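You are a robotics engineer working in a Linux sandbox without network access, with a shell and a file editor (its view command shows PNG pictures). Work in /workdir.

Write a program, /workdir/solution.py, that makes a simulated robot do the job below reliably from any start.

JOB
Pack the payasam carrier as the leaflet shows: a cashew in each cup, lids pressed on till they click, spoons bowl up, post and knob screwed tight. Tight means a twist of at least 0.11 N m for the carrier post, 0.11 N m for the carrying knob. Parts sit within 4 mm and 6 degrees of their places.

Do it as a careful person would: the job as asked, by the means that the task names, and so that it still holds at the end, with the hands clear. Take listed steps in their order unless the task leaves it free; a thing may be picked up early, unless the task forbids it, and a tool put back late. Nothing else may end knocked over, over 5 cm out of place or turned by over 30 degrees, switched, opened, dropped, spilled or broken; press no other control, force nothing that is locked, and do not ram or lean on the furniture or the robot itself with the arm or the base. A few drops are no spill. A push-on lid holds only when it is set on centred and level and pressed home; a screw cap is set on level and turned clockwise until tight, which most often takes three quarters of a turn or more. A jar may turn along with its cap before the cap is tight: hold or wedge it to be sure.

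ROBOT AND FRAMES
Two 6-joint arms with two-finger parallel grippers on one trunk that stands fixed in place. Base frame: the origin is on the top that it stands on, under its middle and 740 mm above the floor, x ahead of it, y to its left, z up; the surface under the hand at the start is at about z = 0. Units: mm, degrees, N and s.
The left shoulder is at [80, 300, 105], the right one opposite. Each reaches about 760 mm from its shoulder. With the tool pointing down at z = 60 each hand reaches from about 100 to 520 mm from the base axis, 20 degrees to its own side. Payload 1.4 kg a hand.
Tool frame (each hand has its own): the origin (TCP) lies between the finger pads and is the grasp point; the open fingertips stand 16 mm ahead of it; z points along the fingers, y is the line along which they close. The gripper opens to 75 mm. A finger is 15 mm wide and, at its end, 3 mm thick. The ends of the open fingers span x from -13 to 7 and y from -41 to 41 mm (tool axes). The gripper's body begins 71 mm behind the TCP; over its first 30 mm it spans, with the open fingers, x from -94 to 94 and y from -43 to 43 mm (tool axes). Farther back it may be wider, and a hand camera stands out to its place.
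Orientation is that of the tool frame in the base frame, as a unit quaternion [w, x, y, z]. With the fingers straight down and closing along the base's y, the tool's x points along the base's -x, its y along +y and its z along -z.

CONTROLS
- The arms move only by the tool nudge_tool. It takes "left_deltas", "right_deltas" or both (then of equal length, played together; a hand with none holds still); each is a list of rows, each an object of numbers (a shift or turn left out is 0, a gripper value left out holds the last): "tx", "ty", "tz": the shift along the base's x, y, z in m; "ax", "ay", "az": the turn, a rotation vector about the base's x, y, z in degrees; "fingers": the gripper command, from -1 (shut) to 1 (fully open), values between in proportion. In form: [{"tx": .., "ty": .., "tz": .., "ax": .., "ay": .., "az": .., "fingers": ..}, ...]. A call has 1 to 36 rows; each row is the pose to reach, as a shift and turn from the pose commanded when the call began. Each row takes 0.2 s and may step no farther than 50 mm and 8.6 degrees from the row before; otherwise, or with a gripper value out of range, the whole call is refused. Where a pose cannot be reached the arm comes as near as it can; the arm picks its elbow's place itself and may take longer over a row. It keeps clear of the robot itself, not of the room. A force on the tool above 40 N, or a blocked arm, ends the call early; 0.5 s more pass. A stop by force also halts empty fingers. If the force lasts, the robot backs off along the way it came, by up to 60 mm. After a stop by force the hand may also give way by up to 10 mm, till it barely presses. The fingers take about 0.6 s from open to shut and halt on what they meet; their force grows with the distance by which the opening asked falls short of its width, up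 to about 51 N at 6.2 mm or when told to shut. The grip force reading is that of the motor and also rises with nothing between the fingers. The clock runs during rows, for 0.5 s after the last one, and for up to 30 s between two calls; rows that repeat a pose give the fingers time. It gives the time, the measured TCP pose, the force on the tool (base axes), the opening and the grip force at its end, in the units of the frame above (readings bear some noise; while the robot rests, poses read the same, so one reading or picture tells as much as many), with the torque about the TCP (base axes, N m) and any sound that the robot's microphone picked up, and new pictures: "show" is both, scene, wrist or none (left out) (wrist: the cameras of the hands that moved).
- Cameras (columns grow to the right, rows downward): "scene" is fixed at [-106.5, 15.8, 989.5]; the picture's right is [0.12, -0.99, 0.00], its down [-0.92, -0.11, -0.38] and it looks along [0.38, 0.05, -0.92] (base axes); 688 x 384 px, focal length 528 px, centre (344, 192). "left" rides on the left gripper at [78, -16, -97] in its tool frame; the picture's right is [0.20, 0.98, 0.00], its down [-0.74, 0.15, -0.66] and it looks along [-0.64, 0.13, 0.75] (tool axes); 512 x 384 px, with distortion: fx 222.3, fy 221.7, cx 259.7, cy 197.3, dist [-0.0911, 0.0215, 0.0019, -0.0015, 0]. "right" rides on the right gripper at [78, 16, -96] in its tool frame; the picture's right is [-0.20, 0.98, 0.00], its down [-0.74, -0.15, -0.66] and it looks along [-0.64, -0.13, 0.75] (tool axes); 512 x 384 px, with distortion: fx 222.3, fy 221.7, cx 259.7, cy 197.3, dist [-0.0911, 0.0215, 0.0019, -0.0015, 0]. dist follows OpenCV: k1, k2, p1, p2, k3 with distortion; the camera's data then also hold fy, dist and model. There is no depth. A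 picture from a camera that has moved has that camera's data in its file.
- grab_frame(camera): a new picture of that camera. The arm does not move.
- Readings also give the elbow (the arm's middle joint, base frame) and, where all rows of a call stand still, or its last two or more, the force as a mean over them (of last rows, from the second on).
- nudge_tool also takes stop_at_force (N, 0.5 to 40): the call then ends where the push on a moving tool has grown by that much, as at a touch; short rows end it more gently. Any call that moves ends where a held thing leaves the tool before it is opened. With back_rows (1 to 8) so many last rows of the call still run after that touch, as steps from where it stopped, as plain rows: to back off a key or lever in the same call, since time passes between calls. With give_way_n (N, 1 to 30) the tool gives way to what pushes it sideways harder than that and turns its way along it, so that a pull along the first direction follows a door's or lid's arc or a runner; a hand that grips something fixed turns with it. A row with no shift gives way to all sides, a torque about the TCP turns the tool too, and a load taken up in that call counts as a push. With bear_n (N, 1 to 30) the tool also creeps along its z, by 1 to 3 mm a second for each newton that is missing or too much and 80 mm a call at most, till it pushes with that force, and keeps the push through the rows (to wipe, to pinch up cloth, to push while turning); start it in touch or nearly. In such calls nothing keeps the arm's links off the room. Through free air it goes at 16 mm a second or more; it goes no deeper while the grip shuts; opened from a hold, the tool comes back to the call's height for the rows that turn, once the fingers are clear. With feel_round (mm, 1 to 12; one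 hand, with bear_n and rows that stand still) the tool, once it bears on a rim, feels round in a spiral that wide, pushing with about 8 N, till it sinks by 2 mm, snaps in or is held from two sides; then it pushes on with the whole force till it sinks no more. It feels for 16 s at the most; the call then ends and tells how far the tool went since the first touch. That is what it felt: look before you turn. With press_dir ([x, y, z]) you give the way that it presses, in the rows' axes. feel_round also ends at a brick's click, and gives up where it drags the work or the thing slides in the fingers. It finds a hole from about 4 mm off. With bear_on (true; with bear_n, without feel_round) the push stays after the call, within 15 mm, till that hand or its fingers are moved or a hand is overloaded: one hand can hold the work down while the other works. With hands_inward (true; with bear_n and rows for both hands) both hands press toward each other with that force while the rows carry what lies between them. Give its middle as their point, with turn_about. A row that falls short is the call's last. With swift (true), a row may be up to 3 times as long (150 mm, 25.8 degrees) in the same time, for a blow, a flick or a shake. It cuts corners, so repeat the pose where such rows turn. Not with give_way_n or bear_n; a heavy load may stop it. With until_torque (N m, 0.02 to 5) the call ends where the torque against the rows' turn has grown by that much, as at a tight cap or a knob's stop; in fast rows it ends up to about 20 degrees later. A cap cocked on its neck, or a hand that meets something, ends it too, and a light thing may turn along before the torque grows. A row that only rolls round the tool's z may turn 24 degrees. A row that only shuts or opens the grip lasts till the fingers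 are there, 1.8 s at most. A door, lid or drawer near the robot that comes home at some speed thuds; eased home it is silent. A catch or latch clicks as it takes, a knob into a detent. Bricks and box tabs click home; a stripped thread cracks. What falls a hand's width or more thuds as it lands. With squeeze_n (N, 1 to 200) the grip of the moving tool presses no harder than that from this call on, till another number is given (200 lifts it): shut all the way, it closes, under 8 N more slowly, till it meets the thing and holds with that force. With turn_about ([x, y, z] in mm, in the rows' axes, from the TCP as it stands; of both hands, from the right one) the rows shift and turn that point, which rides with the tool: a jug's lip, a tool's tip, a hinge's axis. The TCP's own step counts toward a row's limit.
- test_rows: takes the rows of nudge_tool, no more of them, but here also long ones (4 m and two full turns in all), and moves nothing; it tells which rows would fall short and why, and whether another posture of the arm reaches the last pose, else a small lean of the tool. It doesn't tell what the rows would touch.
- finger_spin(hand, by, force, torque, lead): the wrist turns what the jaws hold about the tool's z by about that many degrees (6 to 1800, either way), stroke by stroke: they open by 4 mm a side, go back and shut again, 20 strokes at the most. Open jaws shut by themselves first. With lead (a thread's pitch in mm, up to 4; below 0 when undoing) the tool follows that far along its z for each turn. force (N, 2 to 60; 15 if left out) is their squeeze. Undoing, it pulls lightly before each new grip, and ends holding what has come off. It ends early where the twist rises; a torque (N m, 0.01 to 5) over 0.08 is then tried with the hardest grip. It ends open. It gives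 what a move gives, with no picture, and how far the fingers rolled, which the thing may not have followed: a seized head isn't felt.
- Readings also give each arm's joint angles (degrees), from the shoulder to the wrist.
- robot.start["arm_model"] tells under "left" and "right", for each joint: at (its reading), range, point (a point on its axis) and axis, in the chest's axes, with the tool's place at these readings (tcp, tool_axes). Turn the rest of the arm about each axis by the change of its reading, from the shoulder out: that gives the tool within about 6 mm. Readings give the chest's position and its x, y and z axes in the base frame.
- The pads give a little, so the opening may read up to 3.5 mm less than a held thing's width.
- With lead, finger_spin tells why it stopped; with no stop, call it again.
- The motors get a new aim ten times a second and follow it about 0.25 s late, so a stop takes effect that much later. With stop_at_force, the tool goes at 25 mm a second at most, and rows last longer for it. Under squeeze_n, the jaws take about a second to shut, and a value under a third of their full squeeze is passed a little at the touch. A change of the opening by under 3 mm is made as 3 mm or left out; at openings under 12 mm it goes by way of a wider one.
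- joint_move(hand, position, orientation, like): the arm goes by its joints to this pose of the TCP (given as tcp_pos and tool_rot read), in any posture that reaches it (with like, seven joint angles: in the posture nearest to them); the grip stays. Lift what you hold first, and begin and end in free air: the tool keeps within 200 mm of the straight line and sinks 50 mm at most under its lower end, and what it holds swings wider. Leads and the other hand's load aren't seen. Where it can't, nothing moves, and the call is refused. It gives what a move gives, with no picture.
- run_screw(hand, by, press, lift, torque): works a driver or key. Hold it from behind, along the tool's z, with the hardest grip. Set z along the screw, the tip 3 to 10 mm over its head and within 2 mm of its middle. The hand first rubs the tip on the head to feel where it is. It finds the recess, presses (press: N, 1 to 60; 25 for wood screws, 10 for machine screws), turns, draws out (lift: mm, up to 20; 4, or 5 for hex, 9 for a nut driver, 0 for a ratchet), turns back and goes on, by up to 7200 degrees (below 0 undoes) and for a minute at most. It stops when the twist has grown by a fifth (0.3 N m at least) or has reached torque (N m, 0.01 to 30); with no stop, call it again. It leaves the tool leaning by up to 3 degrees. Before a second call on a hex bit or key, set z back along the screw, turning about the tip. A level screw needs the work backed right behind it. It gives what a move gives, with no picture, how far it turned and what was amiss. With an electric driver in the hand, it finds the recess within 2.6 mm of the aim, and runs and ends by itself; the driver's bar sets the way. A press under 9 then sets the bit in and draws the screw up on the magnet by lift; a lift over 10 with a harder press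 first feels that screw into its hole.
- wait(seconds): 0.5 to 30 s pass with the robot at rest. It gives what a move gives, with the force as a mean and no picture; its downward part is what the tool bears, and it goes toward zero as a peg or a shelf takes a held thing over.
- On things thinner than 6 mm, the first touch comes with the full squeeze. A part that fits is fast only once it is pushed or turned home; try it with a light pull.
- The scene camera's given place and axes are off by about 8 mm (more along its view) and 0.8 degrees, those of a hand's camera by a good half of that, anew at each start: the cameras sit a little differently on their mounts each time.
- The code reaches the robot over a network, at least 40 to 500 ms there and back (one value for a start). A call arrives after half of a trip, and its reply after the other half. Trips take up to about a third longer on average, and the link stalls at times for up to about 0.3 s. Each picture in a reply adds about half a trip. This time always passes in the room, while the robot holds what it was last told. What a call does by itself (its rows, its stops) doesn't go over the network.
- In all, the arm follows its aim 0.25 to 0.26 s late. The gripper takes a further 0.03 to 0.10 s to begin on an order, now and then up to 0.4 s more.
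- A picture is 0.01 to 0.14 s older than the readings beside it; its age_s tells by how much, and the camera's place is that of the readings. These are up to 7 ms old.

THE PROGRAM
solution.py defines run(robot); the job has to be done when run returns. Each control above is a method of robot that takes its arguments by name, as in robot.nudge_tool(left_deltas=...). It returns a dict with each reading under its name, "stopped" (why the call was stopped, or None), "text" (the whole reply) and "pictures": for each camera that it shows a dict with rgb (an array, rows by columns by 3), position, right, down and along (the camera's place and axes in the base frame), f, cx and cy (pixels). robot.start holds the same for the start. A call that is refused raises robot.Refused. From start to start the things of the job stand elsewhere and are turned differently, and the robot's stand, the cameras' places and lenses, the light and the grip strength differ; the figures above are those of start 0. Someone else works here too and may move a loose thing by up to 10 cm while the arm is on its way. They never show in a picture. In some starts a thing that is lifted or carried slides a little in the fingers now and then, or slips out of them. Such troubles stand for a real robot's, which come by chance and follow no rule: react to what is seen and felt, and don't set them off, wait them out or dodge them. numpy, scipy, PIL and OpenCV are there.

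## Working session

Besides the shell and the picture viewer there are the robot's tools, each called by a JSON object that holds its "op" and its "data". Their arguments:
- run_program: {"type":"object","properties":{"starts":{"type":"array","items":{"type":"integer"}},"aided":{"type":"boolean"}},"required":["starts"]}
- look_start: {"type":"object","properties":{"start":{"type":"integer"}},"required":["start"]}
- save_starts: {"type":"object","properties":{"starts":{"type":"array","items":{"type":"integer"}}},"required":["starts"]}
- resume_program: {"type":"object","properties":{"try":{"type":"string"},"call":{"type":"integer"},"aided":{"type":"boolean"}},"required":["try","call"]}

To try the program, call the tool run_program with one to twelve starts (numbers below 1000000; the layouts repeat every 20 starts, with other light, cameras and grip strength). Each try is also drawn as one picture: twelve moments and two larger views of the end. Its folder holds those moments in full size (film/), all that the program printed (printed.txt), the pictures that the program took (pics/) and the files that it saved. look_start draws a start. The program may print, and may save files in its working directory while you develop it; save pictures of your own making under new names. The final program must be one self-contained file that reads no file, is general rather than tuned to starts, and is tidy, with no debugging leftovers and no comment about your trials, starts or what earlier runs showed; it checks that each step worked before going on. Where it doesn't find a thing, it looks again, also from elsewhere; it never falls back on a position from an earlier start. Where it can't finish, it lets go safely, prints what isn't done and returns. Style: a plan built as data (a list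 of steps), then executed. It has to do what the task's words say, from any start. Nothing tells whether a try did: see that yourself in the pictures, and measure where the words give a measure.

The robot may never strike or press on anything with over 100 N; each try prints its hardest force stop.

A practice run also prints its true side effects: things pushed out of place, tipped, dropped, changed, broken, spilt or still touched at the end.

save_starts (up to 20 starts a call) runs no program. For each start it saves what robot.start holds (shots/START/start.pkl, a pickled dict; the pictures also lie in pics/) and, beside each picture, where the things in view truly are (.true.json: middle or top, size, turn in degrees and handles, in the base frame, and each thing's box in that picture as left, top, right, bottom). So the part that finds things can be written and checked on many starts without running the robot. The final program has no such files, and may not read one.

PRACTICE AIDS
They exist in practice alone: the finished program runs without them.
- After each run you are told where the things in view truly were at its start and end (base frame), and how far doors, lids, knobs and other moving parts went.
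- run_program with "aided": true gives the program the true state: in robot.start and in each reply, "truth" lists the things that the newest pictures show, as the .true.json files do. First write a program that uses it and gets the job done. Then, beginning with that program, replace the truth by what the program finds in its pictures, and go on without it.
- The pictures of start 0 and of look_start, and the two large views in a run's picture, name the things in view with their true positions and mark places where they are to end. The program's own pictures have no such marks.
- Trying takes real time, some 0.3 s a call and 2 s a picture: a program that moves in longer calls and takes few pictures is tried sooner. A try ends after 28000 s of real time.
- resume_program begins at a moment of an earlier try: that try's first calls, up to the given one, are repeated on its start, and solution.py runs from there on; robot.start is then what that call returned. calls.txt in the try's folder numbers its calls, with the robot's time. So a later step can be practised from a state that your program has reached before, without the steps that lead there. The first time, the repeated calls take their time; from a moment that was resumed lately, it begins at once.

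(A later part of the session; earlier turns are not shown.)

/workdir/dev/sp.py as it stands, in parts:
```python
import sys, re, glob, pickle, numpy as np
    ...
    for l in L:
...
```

```bash
cd /workdir; export OMP_NUM_THREADS=1; python3 dev/sp.py 041; python3 dev/t41.py 041; grep -E 'SPOONS|NOTICED spoon|eased' runs/041_*/trace.txt | cut -c1-220
```

```text
041_start42 | 75 | right 30.0 | [412.  80.   6.] | H | ERR[ 0. -1. -2.] 0/0 | slid [4.7 0.6 3.6] 1.8  | down [5.2 0.7 -0.4] [1.6 0.6 87.1]  | canted [10.1 1.7 -0.5] [5.8 0.6 87.]  | placed [0.1 -0.5 -0.] [7. 0.7] 5.0 0.41 | placed [-1. 1.6 0.] [7.3 -0.5] 6.1 0.5 | placed [-1.1 1. 0.] [7.3 -0.4] 6.1 0.44 | placed [-1.1 1.1 0.] [7.3 -0.3] 6.1 0.55 | TROUBLE the spoon does not sit right
041_start42 | 133 | left 25.0 | [413.  80.   6.] | H | ERR[ 1. -1. -2.] 1/0 | slid [5.4 -0.6 4.2] 1.9  | down [5.5 -1.1 1.4] [1.8 -0.6 88.9]  | canted [10.7 -0.8 0.6] [6. 0.1 88.]  | placed [0.8 0. -0.] [6.4 -0.2] 4.2 0.45 | placed [0.5 -1. -0.] [6.4 0.3] 4.5 0.52 | placed [-0.3 -0.9 -0.] [4.4 0.3] 3.7 0.53 | TRUE spoon [3.3 0.2] 59.0 tilt 3 yaw 1
041_start42 | 184 | right 40.0 | [330. 152.   7.] | H | TROUBLE something is in the right hand's way | H | ERR[-0.  0. -1.] 0/2 | slid [5.4 0.1 4.5] 1.8  | down [5.7 -0.1 1.2] [2.2 -0. 88.7]  | canted [8.9 0.5 0.9] [4.2 0.3 88.4] 
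041_start42 | 246 | left 25.0 | [329. 152.   7.] | H | ERR[2. 0. 1.] 0/1 | slid [4.9 0.6 3.4] 1.6  | down [8.1 -0.7 2.3] [4. -0.7 89.8]  | canted [8.2 -0.7 2.4] [3.9 -0.9 89.9]  | placed [3.9 0.3 -0.] [1.7 -0.4] 1.1 0.49 | TRUE spoon [2.8 0.3] 59.0 tilt 0 yaw 0
041_start42 | 285 | right 20.0 | [257.  68.   8.] | H | ERR[-0.  1. -2.] 0/0 | slid [4.3 0.3 3.8] 1.8  | down [4.6 0.3 0.7] [1.3 0.4 88.3]  | canted [7.6 1. 0.6] [4.1 0.4 88.2]  | placed [2. 0. 0.] [4.4 0.1] 2.0 0.28 | TRUE spoon [3.7 0.8] 59.0 tilt 3 yaw -1
041_start42 | 334 | right 15.0 | [341.  -4.   7.] | H | ERR[ 1. -0. -1.] 1/4 | slid [4.8 -0.2 3.1] 1.3  | down [4.7 -0.1 -0.6] [1.4 -0. 86.9]  | canted [7.8 0.9 -0.8] [3.7 0.8 86.7]  | placed [0.3 -0.4 0.] [5.7 0.1] 4.0 0.35 | TRUE spoon [3.2 0.7] 59.0 tilt 3 yaw 2
041_start42 | 372 | left 25.0 | [413.  80.   6.] | H | ERR[ 0. -0. -1.] 1/3 | slid [4.4 0. 4.3] 1.5  | down [4.5 -0.1 1.3] [1.2 0.2 88.8]  | canted [8.2 -0.6 1.4] [3.7 0.4 88.9]  | placed [2.6 -0.5 -0.] [3.6 0.3] 1.2 0.4 | TRUE spoon [3.3 -0.8] 59.0 tilt 3 yaw -9
041_start42 | 410 | left 10.0 | [329. 152.   7.] | H | ERR[ 1.  0. -2.] 2/1 | slid [4.8 0.1 3.2] 1.6  | down [5.3 0.4 0.2] [1.9 0.2 87.8]  | canted [7.1 -0.5 0.2] [3.3 -0.3 87.7]  | placed [2.7 -0.2 -0.] [2.6 0.1] 0.4 0.37 | TRUE spoon [2.8 0.3] 59.0 tilt 0 yaw 3
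041_start42 | 449 | left 15.0 | [257.  68.   8.] | H | ERR[0. 1. 0.] 1/1 | slid [4.9 -0.5 5.1] 1.7  | down [5.2 -0.2 1.5] [1.9 -0.3 89.]  | canted [9.6 -0.5 1.4] [5.9 0. 89.]  | placed [-0.3 -0.1 0.2] [6.7 0.9] 5.0 0.42 | placed [-0.7 -0.8 0.3] [6.6 0.8] 5.3 0.45 | placed [3.4 -0.4 0.3] [5.7 0.5] 2.0 0.44 | TRUE spoon [3.7 0.8] 59.0 tilt 3 yaw 1
041_start42 | 495 | right 15.0 | [341.  -4.   7.] | H | ERR[-1. -0.  0.] 0/2 | slid [4.1 -0.1 3.3] 1.1  | down [5.5 0.5 0.9] [1.6 0.1 88.4]  | canted [10.6 0.4 0.7] [5.8 -0.4 88.1]  | placed [3. 0.4 -0.] [7.2 -0.5] 3.3 0.5 | placed [2.2 2.7 0.1] [7.7 -2.3] 5.2 0.35 | placed [1.8 1.7 -0.] [7.7 -1.7] 4.8 0.28 | placed [1.7 1.9 -0.] [7.7 -1.6] 4.9 0.56 | TROUBLE the spoon does not sit right
041_start42 | 547 | left 25.0 | [341.  -4.   7.] | H | ERR[ 1. -0. -1.] 1/0 | slid [5.3 -0.3 2.8] 1.8  | down [6.2 -0.8 1.7] [2.5 -0.9 89.2]  | canted [7.2 -0.7 1.5] [3.4 -0.7 89.]  | placed [2.1 -0.1 0.] [3.6 0.2] 1.5 0.4 | TRUE spoon [2.2 -0.3] 59.0 tilt 1 yaw 0
041_start46 | 91 | right 20.0 | [404.  20.   6.] | H | ERR[-0. -1. -2.] 1/1 | slid [3.8 -1.3 3.3] 1.6  | down [5.3 -0.2 0.1] [1.6 0.1 87.6]  | canted [10. 0.8 0.1] [5.8 -0.3 87.6]  | placed [-0.3 0.4 0.] [7. -0.9] 5.4 0.38 | placed [-0.5 0.5 0.] [7. -0.8] 5.6 0.4 | placed [-0.4 0.5 0.] [7. -0.7] 5.5 0.34 | placed [-0.4 0.5 0.] [6.9 -0.6] 5.5 0.42 | TROUBLE the spoon does not sit right
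041_start46 | 155 | left 25.0 | [404.  21.   6.] | H | ERR[-0. -1. -1.] 1/3 | slid [5. -0. 4.1] 1.8  | down [7. -0.4 0.1] [2.7 -0.2 87.6]  | canted [7.9 -0.8 -0.2] [3.3 -0.5 87.3]  | placed [3.7 1.2 0.] [4.7 -0.7] 1.8 0.4 | TRUE spoon [4. -0.3] 59.0 tilt 4 yaw 2
041_start46 | 197 | right 30.0 | [329. 102.   7.] | H | ERR[-1.  0. -0.] 1/0 | slid [3.5 0.4 3.4] 1.3  | down [3.8 0.5 1.4] [0.7 -0. 88.9]  | canted [7.1 1.1 1.3] [3.3 0.3 88.8]  | placed [0.4 -0.6 0.] [4.8 -0.1] 3.4 0.52 | TRUE spoon [3.3 -1.] 59.0 tilt 2 yaw -1
041_start46 | 252 | right 15.0 | [247.  28.   8.] | TROUBLE the fingers closed to 0.0 mm on the spoon
041_start46 | 273 | right 20.0 | [247.  28.   8.] | H | ERR[0. 1. 1.] 1/2 | slid [4.3 0.9 4.6] 1.6  | down [4.9 1.1 1.8] [1.5 0.9 89.4]  | canted [8.7 1.4 1.4] [4.6 0.8 88.9]  | placed [1.6 0.5 0.] [5.8 -0.2] 3.3 0.26 | TRUE spoon [4. -0.7] 59.0 tilt 4 yaw 3
041_start46 | 340 | right 15.0 | [322. -53.   7.] | H | ERR[-1.  0. -1.] 1/0 | slid [6.3 0.4 4.5] 2.0  | down [5.6 0.9 0.3] [1.9 0.8 87.8]  | canted [8. 0.8 0.1] [4.1 0.3 87.6]  | placed [4.7 0.2 -0.] [4.9 0.1] 0.6 0.35 | TRUE spoon [3.7 -0.] 59.0 tilt 2 yaw 0
041_start46 | 384 | left 20.0 | [403.  21.   6.] | H | ERR[ 0.  0. -2.] 0/1 | slid [4.2 -0.2 3.2] 1.7  | down [3.9 -0.4 -0.8] [0.3 -0.2 86.7]  | canted [7.3 -1.7 -0.8] [3.4 -0.5 86.7]  | placed [2.8 -0.2 0.] [3.1 -0.2] 0.7 0.4 | TRUE spoon [3. -0.3] 59.0 tilt 1 yaw 0
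041_start46 | 434 | left 10.0 | [328. 102.   7.] | H | ERR[ 0.  1. -2.] 1/0 | slid [3.8 0.2 3.1] 1.6  | down [3.9 0.4 -0.2] [0.8 0.4 87.3]  | canted [7.2 -0.6 -0.4] [3.4 -0.2 87.1]  | placed [5.9 -0.4 -0.] [-9.3 1.2] 9.6 0.37 | placed [6.7 0.6 -0.] [-9.9 0.5] 10.5 0.34 | placed [6.7 -1.4 -0.1] [-10.9 2.5] 11.4 0.43 | placed [3.1 -2.1 -0.] [-10.5 0.1] 8.6 0.38 | TROUBLE the spoon does not sit right
041_start46 | 485 | right 30.0 | [328. 102.   7.] | H | ERR[-0.  0. -1.] 1/0 | slid [3.4 0.5 4.] 1.5  | down [4.2 0.6 0.7] [1. 0.1 88.2]  | canted [7.2 1.1 0.4] [3.4 0.4 87.9]  | placed [0.8 -0.6 0.] [5.3 -0.2] 3.4 0.49 | TRUE spoon [3.3 0.] 59.0 tilt 2 yaw -2
041_start46 | 527 | left 15.0 | [247.  28.   8.] | H | ERR[ 1.  0. -1.] 1/0 | slid [4.2 -0.9 3.3] 1.7  | down [5.2 -0.7 -0.1] [1.8 -0.4 87.4]  | canted [7.2 -0.6 0.1] [3.5 -0.1 87.6]  | placed [4.3 0.6 0.2] [3.6 0.5] 0.1 0.41 | TRUE spoon [3. -0.7] 59.0 tilt 0 yaw -1
041_start46 | 569 | right 10.0 | [322. -53.   7.] | H | ERR[-0.  0. -2.] 0/1 | slid [4.2 0.9 4.] 1.9  | down [4.6 1. -0.1] [0.9 0.6 87.4]  | canted [7.9 0.8 -0.9] [3.7 0.3 86.6]  | placed [3.6 -0.6 -0.] [2.9 0.8] 0.9 0.35 | TRUE spoon [3.7 -0.] 59.0 tilt 2 yaw 0
041_start48 | 75 | left 25.0 | [390. 121.   7.] | H | ERR[ 0. -0. -1.] 0/2 | slid [3.6 -0.5 4.1] 1.4  | down [4.4 -1.1 0.5] [1.5 -0.6 88.]  | canted [8.1 -0.7 0.4] [4.4 0.2 88.]  | placed [1.6 -0.2 0.] [4.1 -0.] 1.9 0.33 | TRUE spoon [3. 0.] 59.0 tilt 2 yaw 1
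041_start48 | 118 | left 40.0 | [313. 199.   7.] | H | ERR[-0.  0. -0.] 1/1 | slid [4.1 -0.3 3.1] 1.3  | down [6.5 0.2 -0.3] [2.9 0.1 87.2]  | canted [8.6 0.4 -0.1] [4.5 0.8 87.4]  | placed [-0.7 -0.2 0.] [3.2 -0.] 2.7 0.4 | TRUE spoon [2. 0.] 59.0 tilt 0 yaw 2
041_start48 | 155 | right 30.0 | [235. 120.   7.] | ERR[ 1. -0. -1.] 0/2 | slid [6.3 0.6 5.] 1.9  | down [6.7 0.9 0.5] [3.5 0.8 88.]  | canted [6.7 0.9 0.5] [3.4 0.8 88.1]  | placed [2.1 -0. -0.] [2.7 0.1] 0.6 0.34 | TRUE spoon [3. 0.] 59.0 tilt 1 yaw 0
041_start48 | 195 | right 15.0 | [314.  43.   7.] | H | ERR[ 0. -0. -1.] 1/0 | slid [4.5 -0. 4.] 1.8  | down [4.8 0.4 0.3] [1.8 0.1 87.8]  | canted [8.3 1. 0.1] [4.9 0.1 87.6]  | placed [1.8 -0. 0.] [4. -0.1] 1.6 0.3 | TRUE spoon [3. 0.] 59.0 tilt 3 yaw 0
041_start48 | 241 | left 10.0 | [391. 121.   7.] | H | ERR[ 1.  1. -2.] 1/1 | slid [4. 0.2 3.8] 1.6  | down [3.9 -0.3 -1.1] [1.1 -0.4 86.4]  | canted [6.8 -0. -1.1] [3.4 0. 86.4]  | placed [3. 0.1 0.] [2.7 -0.1] 0.1 0.26 | TRUE spoon [2. 0.] 59.0 tilt 0 yaw -1
041_start48 | 284 | left 10.0 | [313. 199.   7.] | H | ERR[-0.  0. -1.] 1/0 | slid [3.7 0.6 2.9] 1.2  | down [4.1 0.2 0.1] [1. 0.2 87.6]  | canted [8. -0.3 0.3] [3.7 0.1 87.8]  | placed [0.5 0.5 0.] [3.4 -0.3] 2.2 0.38 | TRUE spoon [3. 0.] 59.0 tilt 0 yaw 1
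041_start48 | 321 | left 10.0 | [235. 120.   7.] | H | ERR[ 1. -0. -2.] 1/1 | slid [3.7 0.6 4.9] 1.4  | down [4. 0.4 -0.4] [1.6 0.3 87.2]  | canted [6.3 0.5 -0.2] [3.6 0.6 87.3]  | placed [7.3 1.6 -0.1] [-10.3 0.5] 11.5 0.41 | placed [6.1 -1.1 0.] [-10.1 0.6] 10.6 0.3 | placed [0.5 -2.6 -0.] [-9.1 3.3] 7.3 0.43 | placed [0.7 -2.4 -0.] [-9.9 0.5] 7.1 0.35 | TROUBLE the spoon does not sit right
041_start48 | 368 | left 25.0 | [235. 120.   7.] | H | ERR[ 1. -0. -0.] 0/1 | slid [6.1 0.4 3.8] 1.8  | down [4.9 0.2 0.5] [1.9 0.3 88.]  | canted [7.8 -0.4 0.4] [4.4 0.1 87.9]  | placed [-0.1 0.3 0.] [5.7 -0.3] 4.0 0.51 | TRUE spoon [3. 0.] 59.0 tilt 3 yaw -2
041_start48 | 410 | left 10.0 | [314.  43.   7.] | H | ERR[ 2.  1. -1.] 1/4 | slid [4.7 1. 3.1] 1.3  | down [4.7 0.2 0.3] [1.7 0.2 87.8]  | canted [7.2 -0.4 -0.] [4.1 0.4 87.5]  | placed [-0.2 0.3 0.] [5.6 -0.1] 4.0 0.43 | TRUE spoon [3. 0.] 59.0 tilt 3 yaw 0
041_start73 | 91 | right 20.0 | [391.  21.   6.] | H | ERR[-0.  1. -2.] 1/1 | slid [6.3 0.2 3.5] 1.8  | down [6.7 0.2 -0.7] [2.8 0.1 86.8]  | canted [8. 0.7 -0.4] [3.8 0.4 87.1]  | placed [1. -0.4 0.] [4.4 0.2] 2.8 0.48 | TRUE spoon [3. 0.] 59.0 tilt 3 yaw 1
041_start73 | 141 | right 30.0 | [314. 102.   7.] | H | ERR[ 1. -0. -1.] 1/3 | slid [5.4 0.5 6.6] 1.8  | down [5.7 0.5 1.9] [2.2 0.5 89.5]  | canted [7.8 0.5 2.3] [4.3 0.1 89.8]  | placed [0.9 -0.2 -0.] [4. -0.3] 2.4 0.31 | TRUE spoon [4. 0.] 59.0 tilt 4 yaw 0
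041_start73 | 197 | right 15.0 | [236.  23.   7.] | H | ERR[ 0.  0. -0.] 1/0 | slid [4.4 0. 5.1] 1.7  | down [4.9 -0.2 1.2] [1.6 0. 88.7]  | canted [7. 0.6 0.8] [3.5 0.4 88.4]  | placed [1.9 -2. -0.1] [1.6 2.] 2.6 0.36 | TRUE spoon [2. 0.] 59.0 tilt 0 yaw 2
041_start73 | 250 | right 0.0 | [314. -55.   7.] | TROUBLE the spoon is not where it was
041_start73 | 264 | right 0.0 | [314. -55.   7.] | TROUBLE the spoon is not where it was
041_start73 | 276 | right 5.0 | [314. -55.   7.] | TROUBLE the spoon is not where it was
041_start73 | 284 | left 20.0 | [392.  23.   6.] | H | ERR[ 2.  1. -1.] 1/3 | slid [4.6 -0.8 5.] 1.4  | down [4.5 -0.8 0.4] [1.7 -0.5 88.]  | canted [7.3 -1.1 0.6] [3.9 -0.2 88.1]  | placed [1.6 -0. 0.] [4.8 0.4] 2.5 0.45 | TRUE spoon [3. 0.] 59.0 tilt 2 yaw -2
041_start73 | 327 | left 10.0 | [314. 101.   7.] | H | ERR[ 0.  1. -1.] 1/1 | slid [3.7 0.3 4.4] 1.2  | down [2.9 0.4 0.8] [0.4 0.6 88.4]  | canted [7.4 -0.4 0.9] [3.4 0.6 88.5]  | placed [6. 0.3 -0.] [1.7 -0.6] 2.5 0.35 | TRUE spoon [1. 0.] 59.0 tilt 0 yaw 1
041_start73 | 367 | left 10.0 | [236.  23.   7.] | H | ERR[ 2.  1. -2.] 1/2 | slid [3.5 -1.1 4.4] 1.3  | down [3.5 -1.2 -0.6] [0.9 -0.6 87.]  | canted [6.9 -1.6 -0.7] [3.8 -0.5 86.9]  | placed [7.8 0.3 0.] [2.5 0.9] 3.1 0.5 | TRUE spoon [3. 0.] 59.0 tilt 0 yaw 0
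041_start73 | 411 | right 0.0 | [314. -55.   7.] | TROUBLE the spoon is not where it was
041_start73 | 438 | right 10.0 | [314. -54.   7.] | H | ERR[-0.  0. -1.] 1/0 | slid [3.9 0.2 4.] 1.6  | down [4.7 0.6 0.3] [1.5 0.6 87.9]  | canted [6.8 0.4 0.1] [3.3 0.2 87.6]  | placed [1.6 -0.6 -0.] [2.8 0.6] 1.4 0.31 | TRUE spoon [3. 0.] 59.0 tilt 1 yaw 0
041_start74 | 75 | right 30.0 | [399.  66.   6.] | H | ERR[ 1.  0. -1.] 2/2 | slid [5.5 -0.4 4.8] 1.5  | down [5.1 0. 0.8] [1.8 0.3 88.3]  | canted [8.5 0.5 0.9] [4.1 0.2 88.3]  | placed [2.9 -0.5 -0.1] [5.3 0.7] 2.0 0.4 | TRUE spoon [3. -0.4] 59.0 tilt 3 yaw 1
041_start74 | 133 | right 40.0 | [321. 142.   7.] | H | ERR[ 0.  0. -1.] 1/2 | slid [3.6 -0.6 3.1] 1.5  | down [4.6 0. 0.5] [1.2 -0.2 88.]  | canted [7.2 0.7 0.3] [3.7 0.4 87.8]  | placed [1.8 -0.5 0.] [2.9 0.6] 1.2 0.39 | TRUE spoon [2.4 0.] 59.0 tilt 1 yaw 3
041_start74 | 180 | right 15.0 | [245.  62.   7.] | H | ERR[0. 1. 1.] 1/0 | slid [5.5 0.9 4.6] 1.7  | down [5.3 0.9 1.] [2.1 0.9 88.6]  | canted [7. 0.7 1.] [3.7 -0.2 88.5]  | placed [1.5 0.3 -0.] [4.1 0.] 2.0 0.49 | TRUE spoon [3. -0.6] 59.0 tilt 2 yaw 0
041_start74 | 223 | right 20.0 | [325. -14.   7.] | H | ERR[-0. -0. -1.] 0/0 | slid [4.8 -0.7 3.] 1.7  | down [5. -0.2 0.2] [1.8 0. 87.8]  | canted [7.3 -0. -0.1] [3.6 0. 87.5]  | placed [1.1 -0.6 -0.] [3.9 0.1] 2.2 0.3 | TRUE spoon [3.6 -0.] 59.0 tilt 3 yaw -1
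041_start74 | 273 | left 15.0 | [401.  66.   6.] | H | ERR[ 2.  1. -2.] 1/2 | slid [4.3 0.1 3.5] 1.5  | down [5.9 -0. -0.4] [2.7 0. 87.2]  | canted [7.7 -0.7 -0.6] [3.8 -0.3 86.9]  | placed [1.2 0.2 0.] [3.5 -0.4] 1.9 0.26 | TRUE spoon [3. -0.4] 59.0 tilt 1 yaw -2
041_start74 | 309 | left 10.0 | [321. 141.   7.] | H | ERR[ 0.  0. -2.] 1/1 | slid [4.5 0.2 4.7] 1.5  | down [4.2 -0.2 -0.3] [1.3 -0.2 87.3]  | canted [7.1 0.1 -0.7] [3.6 0.3 86.9]  | placed [4.4 0.1 -0.] [1.4 -0.3] 1.7 0.23 | TRUE spoon [1.4 0.] 59.0 tilt 0 yaw 3
041_start74 | 351 | left 10.0 | [245.  62.   7.] | H | ERR[ 1.  0. -2.] 1/0 | slid [4.3 -0.4 3.2] 1.8  | down [4.7 -0.4 -0.6] [1.6 -0.2 86.9]  | canted [7.1 0.1 -0.7] [3.9 0.5 86.8]  | placed [1.1 0. 0.] [3.1 0.1] 1.6 0.38 | TRUE spoon [2. -0.6] 59.0 tilt 0 yaw -2
041_start74 | 391 | right 15.0 | [325. -14.   7.] | H | ERR[-1.  1. -1.] 1/1 | slid [4.4 -0.3 4.2] 1.9  | down [4.6 0. 0.1] [1.3 0.1 87.6]  | canted [6.8 -0.2 -0.1] [3.4 -0.4 87.5]  | placed [1.2 0.5 -0.] [-10.1 -1.1] 7.3 0.35 | placed [1.6 -0.6 0.] [-10. 0.6] 7.4 0.3 | placed [3.3 1.4 0.1] [-11.2 -0.3] 9.3 0.47 | placed [2.4 1.2 -0.] [-11.3 -0.4] 8.8 0.36 | TROUBLE the spoon does not sit right
041_start74 | 442 | left 15.0 | [325. -14.   7.] | H | ERR[ 1.  1. -2.] 1/1 | slid [4.9 -0.1 3.8] 1.7  | down [4.9 -0.2 -0.8] [2. -0.3 86.8]  | canted [8.2 -0.3 -0.9] [4.8 0.3 86.6]  | placed [2.3 0.1 0.] [3.5 -0.1] 1.0 0.45 | TRUE spoon [2.6 -0.] 59.0 tilt 1 yaw 0
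041_start76 | 75 | right 20.0 | [350.  27.   6.] | H | ERR[ 1.  1. -2.] 1/3 | slid [4.7 0. 3.3] 1.3  | down [5.6 -0.1 -0.6] [2.4 -0.1 86.9]  | canted [9.3 0.2 -0.5] [5.4 -0.4 87.]  | placed [0.5 -0. -0.] [4. -0.5] 2.8 0.38 | TRUE spoon [4. -0.7] 59.0 tilt 4 yaw -2
041_start76 | 122 | right 30.0 | [270. 102.   7.] | H | ERR[ 0. -0. -1.] 1/1 | slid [5.3 -0.2 4.2] 1.9  | down [6.5 0.4 0.3] [2.5 0.1 87.8]  | canted [7.7 1.4 0.1] [3.7 0.7 87.6]  | placed [1.3 -0.6 -0.] [3.9 0.6] 2.3 0.46 | TRUE spoon [3.7 0.] 59.0 tilt 2 yaw 0
041_start76 | 163 | right 15.0 | [196.  21.   7.] | H | ERR[ 1. -0. -1.] 1/0 | slid [3.8 0.5 5.2] 1.4  | down [4.8 0.4 0.] [1.7 0.2 87.5]  | canted [6.6 1.1 -0.] [3.4 0.5 87.5]  | placed [0.8 1.1 0.] [2.5 -1.] 2.0 0.43 | TRUE spoon [3. -0.3] 59.0 tilt 1 yaw 0
041_start76 | 211 | right 20.0 | [276. -54.   7.] | H | ERR[-0.  0. -2.] 1/0 | slid [4.7 0.1 2.8] 1.6  | down [6. -0.2 -0.2] [2.3 -0.3 87.3]  | canted [7.5 0.4 -0.1] [3.6 0.1 87.4]  | placed [1.6 -0.1 0.] [3.5 -0.1] 1.7 0.44 | TRUE spoon [3.3 -0.] 59.0 tilt 1 yaw 0
041_start76 | 252 | left 20.0 | [351.  27.   6.] | H | ERR[ 1. -0. -2.] 1/3 | slid [5. -0.6 5.2] 1.8  | down [6.8 -0.8 0.7] [2.8 -0.5 88.2]  | canted [8.5 -1.3 0.5] [4. -0.7 88.]  | placed [1.3 -0.1 0.] [4.8 -0.1] 2.7 0.22 | TRUE spoon [3. 0.3] 59.0 tilt 3 yaw 2
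041_start76 | 298 | left 10.0 | [270. 102.   7.] | H | ERR[-1.  0. -1.] 1/0 | slid [4.4 0.1 4.8] 1.8  | down [4.7 -0.3 1.] [1.3 -0.5 88.5]  | canted [8.8 -0.4 0.9] [5.3 0.4 88.4]  | placed [1.1 -0.1 0.] [5.9 1.] 3.7 0.32 | placed [0.7 -0.5 0.] [6.1 1.] 4.1 0.44 | placed [-0.8 -2.1 -0.] [3.5 4.3] 5.4 0.39 | TRUE spoon [3.7 0.] 59.0 tilt 4 yaw 7
041_start76 | 344 | left 10.0 | [195.  21.   7.] | H | ERR[ 1. -0. -1.] 0/1 | slid [4.9 -1.3 5.] 1.8  | down [5.1 -1.2 0.5] [1.7 -1. 88.]  | canted [7. -1.3 0.7] [3.6 -0.8 88.2]  | placed [3.4 0.5 -0.] [1.4 -0.4] 1.1 0.33 | TRUE spoon [2. -0.3] 59.0 tilt 0 yaw 5
041_start76 | 385 | right 10.0 | [276. -54.   7.] | H | ERR[ 2.  1. -1.] 1/4 | slid [5. -0.5 3.8] 1.3  | down [4. 0.5 0.5] [1.1 0.3 88.1]  | canted [8. 0.3 0.5] [4.2 -0.5 88.]  | placed [2.9 -1.5 -0.1] [-8.4 0.5] 7.2 0.41 | placed [0.9 1.1 -0.2] [-6.8 -2.2] 5.1 0.36 | placed [3.9 0.9 -0.2] [-7.8 -0.7] 7.3 0.61 | placed [2.9 0.9 -0.2] [-7.6 -0.7] 6.6 0.29 | TROUBLE the spoon does not sit right
041_start76 | 435 | left 20.0 | [276. -54.   7.] | H | ERR[ 1. -0. -2.] 2/0 | slid [4.8 0.2 3.8] 1.7  | down [4.8 -0.8 -0.4] [1.4 -0.7 87.2]  | canted [7.2 -0.8 -0.4] [3.6 -0.4 87.1]  | placed [2.1 0.4 0.] [2.4 -0.8] 0.9 0.38 | TRUE spoon [2.3 -0.] 59.0 tilt 0 yaw 0
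041_start42 115 r 1.6,0.0 1.7,-0.1 2.8,-0.2 3.0,-0.3 5.9,0.3 |  5.8  0.6
041_start42 169 l 1.8,0.0 1.9,-0.1 3.5,1.2 3.7,1.3 3.9,1.3 6.7,2.2 |  6.   0.1
041_start42 239 r 2.2,0.0 2.4,0.2 4.5,0.1 |  4.2  0.3
041_start42 279 l 4.0,0.0 4.0,-0.2 |  3.9 -0.9
041_start42 326 r 1.3,0.0 2.1,0.4 2.5,0.3 4.2,0.3 |  4.1  0.4
041_start42 364 r 1.4,0.0 1.4,0.1 4.3,-0.4 5.1,-0.4 |  3.7  0.8
041_start42 401 l 1.2,0.0 1.2,-0.1 2.8,1.1 3.0,1.2 4.4,1.5 |  3.7  0.4
041_start42 440 l 1.9,0.0 1.8,-0.2 2.2,-0.1 3.0,0.2 3.5,-0.2 |  3.3 -0.3
041_start42 480 l 1.9,0.0 2.8,0.1 3.2,0.2 3.3,0.2 3.5,0.1 5.9,0.7 |  5.9  0. 
041_start42 527 r 1.6,0.0 1.9,-0.6 2.7,-1.0 3.1,-1.4 3.3,-1.7 3.4,-1.7 7.2,-1.6 |  5.8 -0.4
041_start42 581 l 2.5,0.0 2.5,-0.3 4.2,1.3 4.4,1.3 4.5,1.3 |  3.4 -0.7
041_start46 134 r 1.6,0.0 1.6,0.0 2.3,-0.1 2.3,-0.5 2.6,-0.5 2.8,-0.6 5.8,-0.6 |  5.8 -0.3
041_start46 188 l 2.7,0.0 2.5,-0.5 3.5,0.2 3.6,0.2 3.8,0.3 |  3.3 -0.5
041_start46 230 r 0.7,0.0 0.5,0.1 2.3,0.6 3.6,0.1 |  3.3  0.3
041_start46 314 r 1.5,0.0 1.9,0.0 2.2,0.0 3.2,0.0 4.9,-0.4 |  4.6  0.8
041_start46 377 r 1.9,0.0 2.2,0.0 4.1,-0.6 |  4.1  0.3
041_start46 423 l 0.3,0.0 0.4,0.0 2.2,-0.6 2.5,-0.4 2.7,-0.3 3.2,-0.5 3.3,-0.4 |  3.4 -0.5
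041_start46 469 l 0.8,0.0 1.9,-0.6 3.6,-0.4 |  3.4 -0.2
041_start46 520 r 1.0,0.0 1.8,0.3 3.5,0.0 |  3.4  0.4
041_start46 562 l 1.8,0.0 1.9,-0.1 3.6,0.3 |  3.5 -0.1
041_start46 606 r 0.9,0.0 0.9,0.0 2.1,-0.8 3.7,-0.5 |  3.7  0.3
041_start48 108 l 1.5,0.0 1.5,-0.1 2.6,1.3 3.0,1.7 3.6,1.9 5.0,2.0 |  4.4  0.2
041_start48 148 l 2.9,0.0 2.8,-0.1 4.4,0.4 |  4.5  0.8
041_start48 188 r 3.5,0.0 3.5,0.0 |  3.4  0.8
041_start48 233 r 1.8,0.0 2.1,0.1 2.2,0.0 5.1,-0.2 |  4.9  0.1
041_start48 275 l 1.1,0.0 1.1,0.0 2.2,1.7 4.0,1.7 4.2,1.9 |  3.4  0. 
041_start48 313 l 1.0,0.0 1.8,-0.2 2.6,0.9 4.1,1.0 |  3.7  0.1
041_start48 351 l 1.6,0.0 1.5,-0.1 3.3,0.5 4.1,0.8 |  3.6  0.6
041_start48 402 l 1.9,0.0 2.0,-0.1 2.9,0.8 5.3,0.6 |  4.4  0.1
041_start48 442 l 1.7,0.0 1.8,-0.3 2.5,0.3 3.9,0.1 |  4.1  0.4
041_start73 125 r 2.8,0.0 2.9,0.0 3.6,-0.1 3.7,-0.1 4.0,0.1 |  3.8  0.4
041_start73 182 r 2.2,0.0 2.1,0.1 3.1,-0.4 4.3,-0.5 |  4.3  0.1
041_start73 237 r 1.6,0.0 1.8,-0.1 2.6,-0.2 3.1,-0.7 4.4,-0.1 4.6,-0.1 4.9,-0.3 |  3.5  0.4
041_start73 318 l 1.7,0.0 1.5,-0.1 2.8,1.8 4.0,1.7 5.0,1.7 |  3.9 -0.2
041_start73 356 l 0.4,0.0 0.4,0.0 1.9,1.1 2.3,1.6 2.4,1.5 3.9,1.2 4.3,1.2 |  3.4  0.6
041_start73 400 l 0.9,0.0 0.4,-0.4 2.3,0.4 4.9,0.7 |  3.8 -0.5
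041_start73 474 r 1.5,0.0 1.6,0.0 3.1,-0.5 3.3,-0.5 |  3.3  0.2
041_start74 123 r 1.8,0.0 1.1,0.4 2.8,-1.1 3.3,-1.5 3.4,-1.6 5.9,-1.7 |  4.1  0.2
041_start74 171 r 1.2,0.0 1.2,0.0 2.0,0.1 3.0,0.1 4.2,0.5 |  3.7  0.4
041_start74 211 r 2.1,0.0 2.1,-0.1 3.0,-0.5 4.1,-0.9 4.5,-1.1 4.6,-1.2 5.0,-1.5 5.5,-1.9 |  3.7 -0.2
041_start74 264 r 1.8,0.0 1.9,0.1 4.0,-0.5 4.2,-0.7 5.0,-1.3 |  3.6  0. 
041_start74 301 l 2.7,0.0 2.6,-0.1 2.8,0.0 4.0,0.0 |  3.8 -0.3
041_start74 341 l 1.3,0.0 1.3,-0.1 2.5,1.3 3.1,1.3 3.5,1.5 4.4,1.9 |  3.6  0.3
041_start74 383 l 1.6,0.0 1.7,0.0 2.1,0.3 3.8,0.8 |  3.9  0.5
041_start74 422 r 1.3,0.0 1.2,0.1 1.6,-0.2 2.9,-0.1 3.1,-0.2 3.2,-0.3 3.4,-0.5 |  3.4 -0.4
041_start74 477 l 2.0,0.0 2.0,0.3 3.5,1.4 4.0,1.6 4.6,2.0 6.3,2.0 |  4.8  0.3
041_start76 113 r 2.4,0.0 2.2,0.1 4.0,-1.4 4.8,-1.6 7.2,-1.9 |  5.4 -0.4
041_start76 156 r 2.5,0.0 3.2,0.3 4.3,0.3 |  3.7  0.7
041_start76 196 r 1.7,0.0 1.7,0.3 3.1,-0.2 3.6,0.0 3.9,-0.1 4.2,-0.2 4.5,-0.3 4.6,-0.3 |  3.4  0.5
041_start76 243 r 2.3,0.0 2.3,0.1 4.1,-0.4 4.2,-0.5 4.5,-0.5 |  3.6  0.1
041_start76 289 l 2.8,0.0 2.8,0.0 4.2,1.0 4.2,1.0 5.0,1.0 |  4.  -0.7
041_start76 329 l 1.3,0.0 1.4,-0.1 1.5,-0.1 1.8,0.1 2.0,0.3 5.0,0.7 |  5.3  0.4
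041_start76 376 l 1.7,0.0 1.8,0.0 2.7,0.0 3.6,0.5 3.8,0.5 |  3.6 -0.8
041_start76 417 r 1.1,0.0 1.0,0.0 2.4,-1.1 3.0,-1.2 5.4,-1.8 |  4.2 -0.5
041_start76 472 l 1.4,0.0 1.4,-0.1 1.9,0.2 4.0,0.5 |  3.6 -0.4
runs/041_start42/trace.txt:69 NOTICED spoon [ 408. -144.    4.] 0.19 0.42
runs/041_start42/trace.txt:69 NOTICED spoon [ 400. -190.    4.] 0.2 0.39
runs/041_start42/trace.txt:69 NOTICED spoon [ 408. -242.    4.] 0.19 0.38
runs/041_start42/trace.txt:69 NOTICED spoon [410. -92.   4.] 0.2 0.37
runs/041_start42/trace.txt:75 NOTICED spoon [ 408. -192.    4.] 0.16 0.48
runs/041_start42/trace.txt:75 NOTICED spoon [ 410. -144.    4.] 0.19 0.43
runs/041_start42/trace.txt:75 NOTICED spoon [ 410. -244.    4.] 0.18 0.44
runs/041_start42/trace.txt:75 NOTICED spoon [410. -92.   4.] 0.16 0.46
runs/041_start42/trace.txt:75 SPOONS [array([ 408., -192.,    4.]), array([ 410., -144.,    4.]), array([ 410., -244.,    4.]), array([410., -92.,   4.])] [334.5  74.2   0.3]
runs/041_start42/trace.txt:116   eased [ 1.6  0.6 87. ] [-3.7 -3.8 -0.9] 20.2
runs/041_start42/trace.txt:170   eased [ 1.8 -0.7 88.3] [0.9 1.4 1.8] 20.3
runs/041_start42/trace.txt:240   eased [ 2.7 -0.2 88.7] [-0.1  1.9  3.6] 20.2
runs/041_start42/trace.txt:280   eased [ 3.9 -0.9 89.9] [ 0.8 -0.2  4. ] 20.2
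runs/041_start42/trace.txt:327   eased [ 2.   0.8 88.2] [-0.2  2.7  3.8] 20.3
runs/041_start42/trace.txt:365   eased [ 1.4  0.1 86.8] [0.7 0.5 3.6] 20.3
runs/041_start42/trace.txt:402   eased [ 1.2  0.2 88.8] [ 1.8 -0.8  1.8] 20.3
runs/041_start42/trace.txt:441   eased [ 1.8  0.2 87.8] [ 0.  -0.4  3.5] 20.3
runs/041_start42/trace.txt:481   eased [ 2.4 -0.6 89.1] [-0.8 -1.7  3.8] 20.3
runs/041_start42/trace.txt:528   eased [ 1.5  0.  88.3] [-3.  -3.3  1.1] 20.2
runs/041_start42/trace.txt:582   eased [ 2.4 -1.2 89.1] [0.3 1.2 3.1] 20.5
runs/041_start46/trace.txt:69 NOTICED spoon [ 408. -288.    4.] 0.15 0.44
runs/041_start46/trace.txt:69 NOTICED spoon [ 402. -184.    4.] 0.17 0.39
runs/041_start46/trace.txt:69 NOTICED spoon [ 412. -138.    4.] 0.12 0.43
runs/041_start46/trace.txt:69 NOTICED spoon [ 410. -236.    4.] 0.12 0.37
runs/041_start46/trace.txt:75 NOTICED spoon [ 410. -240.    4.] 0.16 0.5
runs/041_start46/trace.txt:75 NOTICED spoon [ 412. -290.    4.] 0.18 0.4
runs/041_start46/trace.txt:75 NOTICED spoon [ 410. -140.    4.] 0.11 0.45
runs/041_start46/trace.txt:91 NOTICED spoon [ 400. -346.    4.] 0.11 0.45
runs/041_start46/trace.txt:91 SPOONS [array([ 406., -241.,    5.]), array([ 407., -291.,    4.]), array([ 406., -141.,    4.]), array([ 400., -346.,    4.])] [325.6  23.5   0.3]
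runs/041_start46/trace.txt:135   eased [ 1.6  0.  87.6] [4.1 4.  3.2] 20.2
runs/041_start46/trace.txt:189   eased [ 2.8 -0.3 87.4] [-1.1  0.   3.8] 20.5
runs/041_start46/trace.txt:231   eased [ 0.7 -0.1 88.8] [0.3 2.6 1.2] 20.2
runs/041_start46/trace.txt:315   eased [ 1.8  0.9 89.1] [0.4 3.5 5.5] 20.5
runs/041_start46/trace.txt:340 NOTICED spoon [ 410. -190.    4.] 0.11 0.4
runs/041_start46/trace.txt:378   eased [ 2.2  0.9 87.6] [-2.  -1.6  1.5] 20.5
runs/041_start46/trace.txt:424   eased [ 0.4 -0.2 86.7] [-0.1 -1.5  2.8] 20.2
runs/041_start46/trace.txt:470   eased [ 1.7 -0.3 87.2] [ 2.4 -2.1  5.6] 20.2
runs/041_start46/trace.txt:521   eased [ 1.7  0.6 87.9] [1.3 6.5 3.3] 20.2
runs/041_start46/trace.txt:563   eased [ 2.  -0.4 87.5] [-0.4 -0.8  3.8] 20.2
runs/041_start46/trace.txt:607   eased [ 0.9  0.6 87.2] [-2.6 -1.2  0.7] 20.2
runs/041_start48/trace.txt:69 NOTICED spoon [412. -88.   4.] 0.19 0.43
runs/041_start48/trace.txt:69 NOTICED spoon [ 402. -186.    4.] 0.21 0.4
runs/041_start48/trace.txt:69 NOTICED spoon [ 412. -138.    4.] 0.17 0.44
runs/041_start48/trace.txt:69 NOTICED spoon [412. -38.   4.] 0.15 0.4
runs/041_start48/trace.txt:75 NOTICED spoon [ 414. -188.    4.] 0.17 0.48
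runs/041_start48/trace.txt:75 NOTICED spoon [414. -38.   4.] 0.14 0.45
runs/041_start48/trace.txt:75 NOTICED spoon [ 414. -138.    4.] 0.15 0.44
runs/041_start48/trace.txt:75 NOTICED spoon [414. -88.   4.] 0.13 0.43
runs/041_start48/trace.txt:75 SPOONS [array([ 414., -188.,    4.]), array([414., -38.,   4.]), array([ 414., -138.,    4.]), array([414., -88.,   4.])] [312.4 120.9   0.2]
runs/041_start48/trace.txt:109   eased [ 1.6 -0.6 88. ] [2.1 1.  3.6] 20.2
runs/041_start48/trace.txt:149   eased [ 2.8  0.1 87.1] [-0.7 -0.9  2.3] 20.2
runs/041_start48/trace.txt:189   eased [ 3.4  0.8 88.1] [-0.5  3.4  2.2] 20.2
runs/041_start48/trace.txt:234   eased [ 2.   0.3 87.8] [1.3 4.1 4.2] 20.2
runs/041_start48/trace.txt:276   eased [ 1.1 -0.4 86.4] [-0.7  1.   0. ] 20.2
runs/041_start48/trace.txt:314   eased [ 1.8 -0.1 87.7] [3.1 0.4 3.1] 20.2
runs/041_start48/trace.txt:352   eased [ 1.6  0.3 87.3] [ 1.3 -0.4  4. ] 20.2
runs/041_start48/trace.txt:403   eased [ 1.9  0.2 88. ] [1.5 0.  4.9] 20.2
runs/041_start48/trace.txt:443   eased [ 1.9  0.  87.8] [ 2.9 -4.   6. ] 20.2
runs/041_start73/trace.txt:69 NOTICED spoon [ 410. -290.    4.] 0.17 0.45
runs/041_start73/trace.txt:69 NOTICED spoon [ 400. -234.    4.] 0.13 0.43
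runs/041_start73/trace.txt:69 NOTICED spoon [ 402. -188.    4.] 0.15 0.39
runs/041_start73/trace.txt:69 NOTICED spoon [ 400. -138.    4.] 0.14 0.39
runs/041_start73/trace.txt:75 NOTICED spoon [ 416. -288.    4.] 0.12 0.42
runs/041_start73/trace.txt:75 NOTICED spoon [ 410. -240.    4.] 0.14 0.38
runs/041_start73/trace.txt:75 NOTICED spoon [ 428. -110.    4.] 0.17 0.24
runs/041_start73/trace.txt:91 NOTICED spoon [ 216. -284.    4.] 0.11 0.4
runs/041_start73/trace.txt:91 SPOONS [array([ 410., -292.,    5.]), array([ 409., -241.,    4.]), array([ 428., -110.,    4.]), array([ 216., -284.,    4.])] [312.6  20.9   0.1]
runs/041_start73/trace.txt:126   eased [ 2.8  0.1 86.9] [1.2 1.7 3.4] 20.3
runs/041_start73/trace.txt:141 NOTICED spoon [ 416. -136.    4.] 0.13 0.46
runs/041_start73/trace.txt:183   eased [ 2.2  0.6 89.5] [1.4 3.6 1.2] 20.3
runs/041_start73/trace.txt:238   eased [ 1.6 -0.  88.8] [0.7 2.2 4.6] 20.6
runs/041_start73/trace.txt:261 NOTICED spoon [ 208. -310.    4.] 0.16 0.53
runs/041_start73/trace.txt:274 NOTICED spoon [ 208. -256.    4.] 0.1 0.68
runs/041_start73/trace.txt:284 NOTICED spoon [ 206. -322.    4.] 0.13 0.77
runs/041_start73/trace.txt:319   eased [ 1.6 -0.4 88. ] [ 4.1 -4.6  3.7] 20.3
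runs/041_start73/trace.txt:357   eased [ 0.5  0.6 88.3] [ 2.  -2.   4.2] 20.3
runs/041_start73/trace.txt:401   eased [ 0.7 -0.8 87. ] [ 0.2 -1.   3.2] 20.3
runs/041_start73/trace.txt:438 NOTICED spoon [ 402. -186.    4.] 0.14 0.41
runs/041_start73/trace.txt:475   eased [ 1.6  0.5 87.8] [1.  1.8 5.3] 20.3
runs/041_start74/trace.txt:69 NOTICED spoon [ 410. -140.    4.] 0.18 0.42
runs/041_start74/trace.txt:69 NOTICED spoon [ 412. -188.    4.] 0.19 0.39
runs/041_start74/trace.txt:69 NOTICED spoon [412. -88.   4.] 0.17 0.4
runs/041_start74/trace.txt:69 NOTICED spoon [ 412. -238.    4.] 0.16 0.4
runs/041_start74/trace.txt:75 NOTICED spoon [ 416. -240.    4.] 0.2 0.48
runs/041_start74/trace.txt:75 NOTICED spoon [ 414. -188.    4.] 0.16 0.49
runs/041_start74/trace.txt:75 NOTICED spoon [414. -90.   4.] 0.13 0.45
runs/041_start74/trace.txt:75 NOTICED spoon [ 414. -140.    4.] 0.15 0.41
runs/041_start74/trace.txt:75 SPOONS [array([ 416., -240.,    4.]), array([ 414., -188.,    4.]), array([414., -90.,   4.]), array([ 414., -140.,    4.])] [320.8  63.6   0.2]
runs/041_start74/trace.txt:124   eased [ 1.4  0.5 88.1] [3.9 3.9 2.8] 20.2
runs/041_start74/trace.txt:172   eased [ 1.2 -0.2 88.1] [-1.6 -6.6 -1.5] 20.2
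runs/041_start74/trace.txt:212   eased [ 2.1  0.8 88.5] [1.  4.4 3. ] 20.3
runs/041_start74/trace.txt:265   eased [ 1.9  0.1 87.8] [2.1 1.  4.7] 20.5
runs/041_start74/trace.txt:302   eased [ 2.6  0.1 87.2] [ 2.8 -1.8  4.2] 20.2
runs/041_start74/trace.txt:342   eased [ 1.3 -0.3 87.2] [0.  1.7 2.2] 20.2
runs/041_start74/trace.txt:384   eased [ 1.8 -0.2 86.9] [-1.2 -0.6  2.5] 20.2
runs/041_start74/trace.txt:423   eased [ 1.4  0.  87.6] [2.2 1.6 5.4] 20.3
runs/041_start74/trace.txt:478   eased [ 1.9 -0.2 86.7] [ 2.8 -4.4  3. ] 20.2
runs/041_start76/trace.txt:69 NOTICED spoon [ 354. -244.    4.] 0.18 0.41
runs/041_start76/trace.txt:69 NOTICED spoon [ 358. -194.    4.] 0.18 0.42
runs/041_start76/trace.txt:69 NOTICED spoon [ 352. -292.    4.] 0.16 0.42
runs/041_start76/trace.txt:69 NOTICED spoon [ 360. -144.    4.] 0.16 0.39
runs/041_start76/trace.txt:75 NOTICED spoon [ 358. -144.    4.] 0.17 0.44
runs/041_start76/trace.txt:75 NOTICED spoon [ 354. -244.    4.] 0.15 0.46
runs/041_start76/trace.txt:75 NOTICED spoon [ 354. -294.    4.] 0.15 0.42
runs/041_start76/trace.txt:75 NOTICED spoon [ 358. -194.    4.] 0.17 0.39
runs/041_start76/trace.txt:75 SPOONS [array([ 358., -144.,    4.]), array([ 354., -244.,    4.]), array([ 354., -294.,    4.]), array([ 358., -194.,    4.])] [271.9  24.1   0.2]
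runs/041_start76/trace.txt:114   eased [ 2.3 -0.  86.9] [2.5 2.3 2.2] 20.2
runs/041_start76/trace.txt:157   eased [ 2.7  0.8 87.8] [-0.1  5.3  4. ] 20.4
runs/041_start76/trace.txt:197   eased [ 1.7  0.5 87.7] [0.8 2.2 4.7] 20.2
runs/041_start76/trace.txt:244   eased [ 2.4 -0.2 87.4] [-2.6 -1.3  2.8] 20.2
runs/041_start76/trace.txt:290   eased [ 2.8 -0.5 88.1] [ 1.5 -0.7  2.7] 20.2
runs/041_start76/trace.txt:330   eased [ 1.4 -0.5 88.5] [ 0.1 -1.6  4. ] 20.2
runs/041_start76/trace.txt:377   eased [ 1.8 -1.  88. ] [ 1.  -0.6  5.2] 20.2
runs/041_start76/trace.txt:418   eased [ 1.   0.3 88.1] [2.7 2.5 3.2] 20.1
runs/041_start76/trace.txt:473   eased [ 1.4 -0.7 87.1] [ 0.9 -0.4  2.6] 20.2
```

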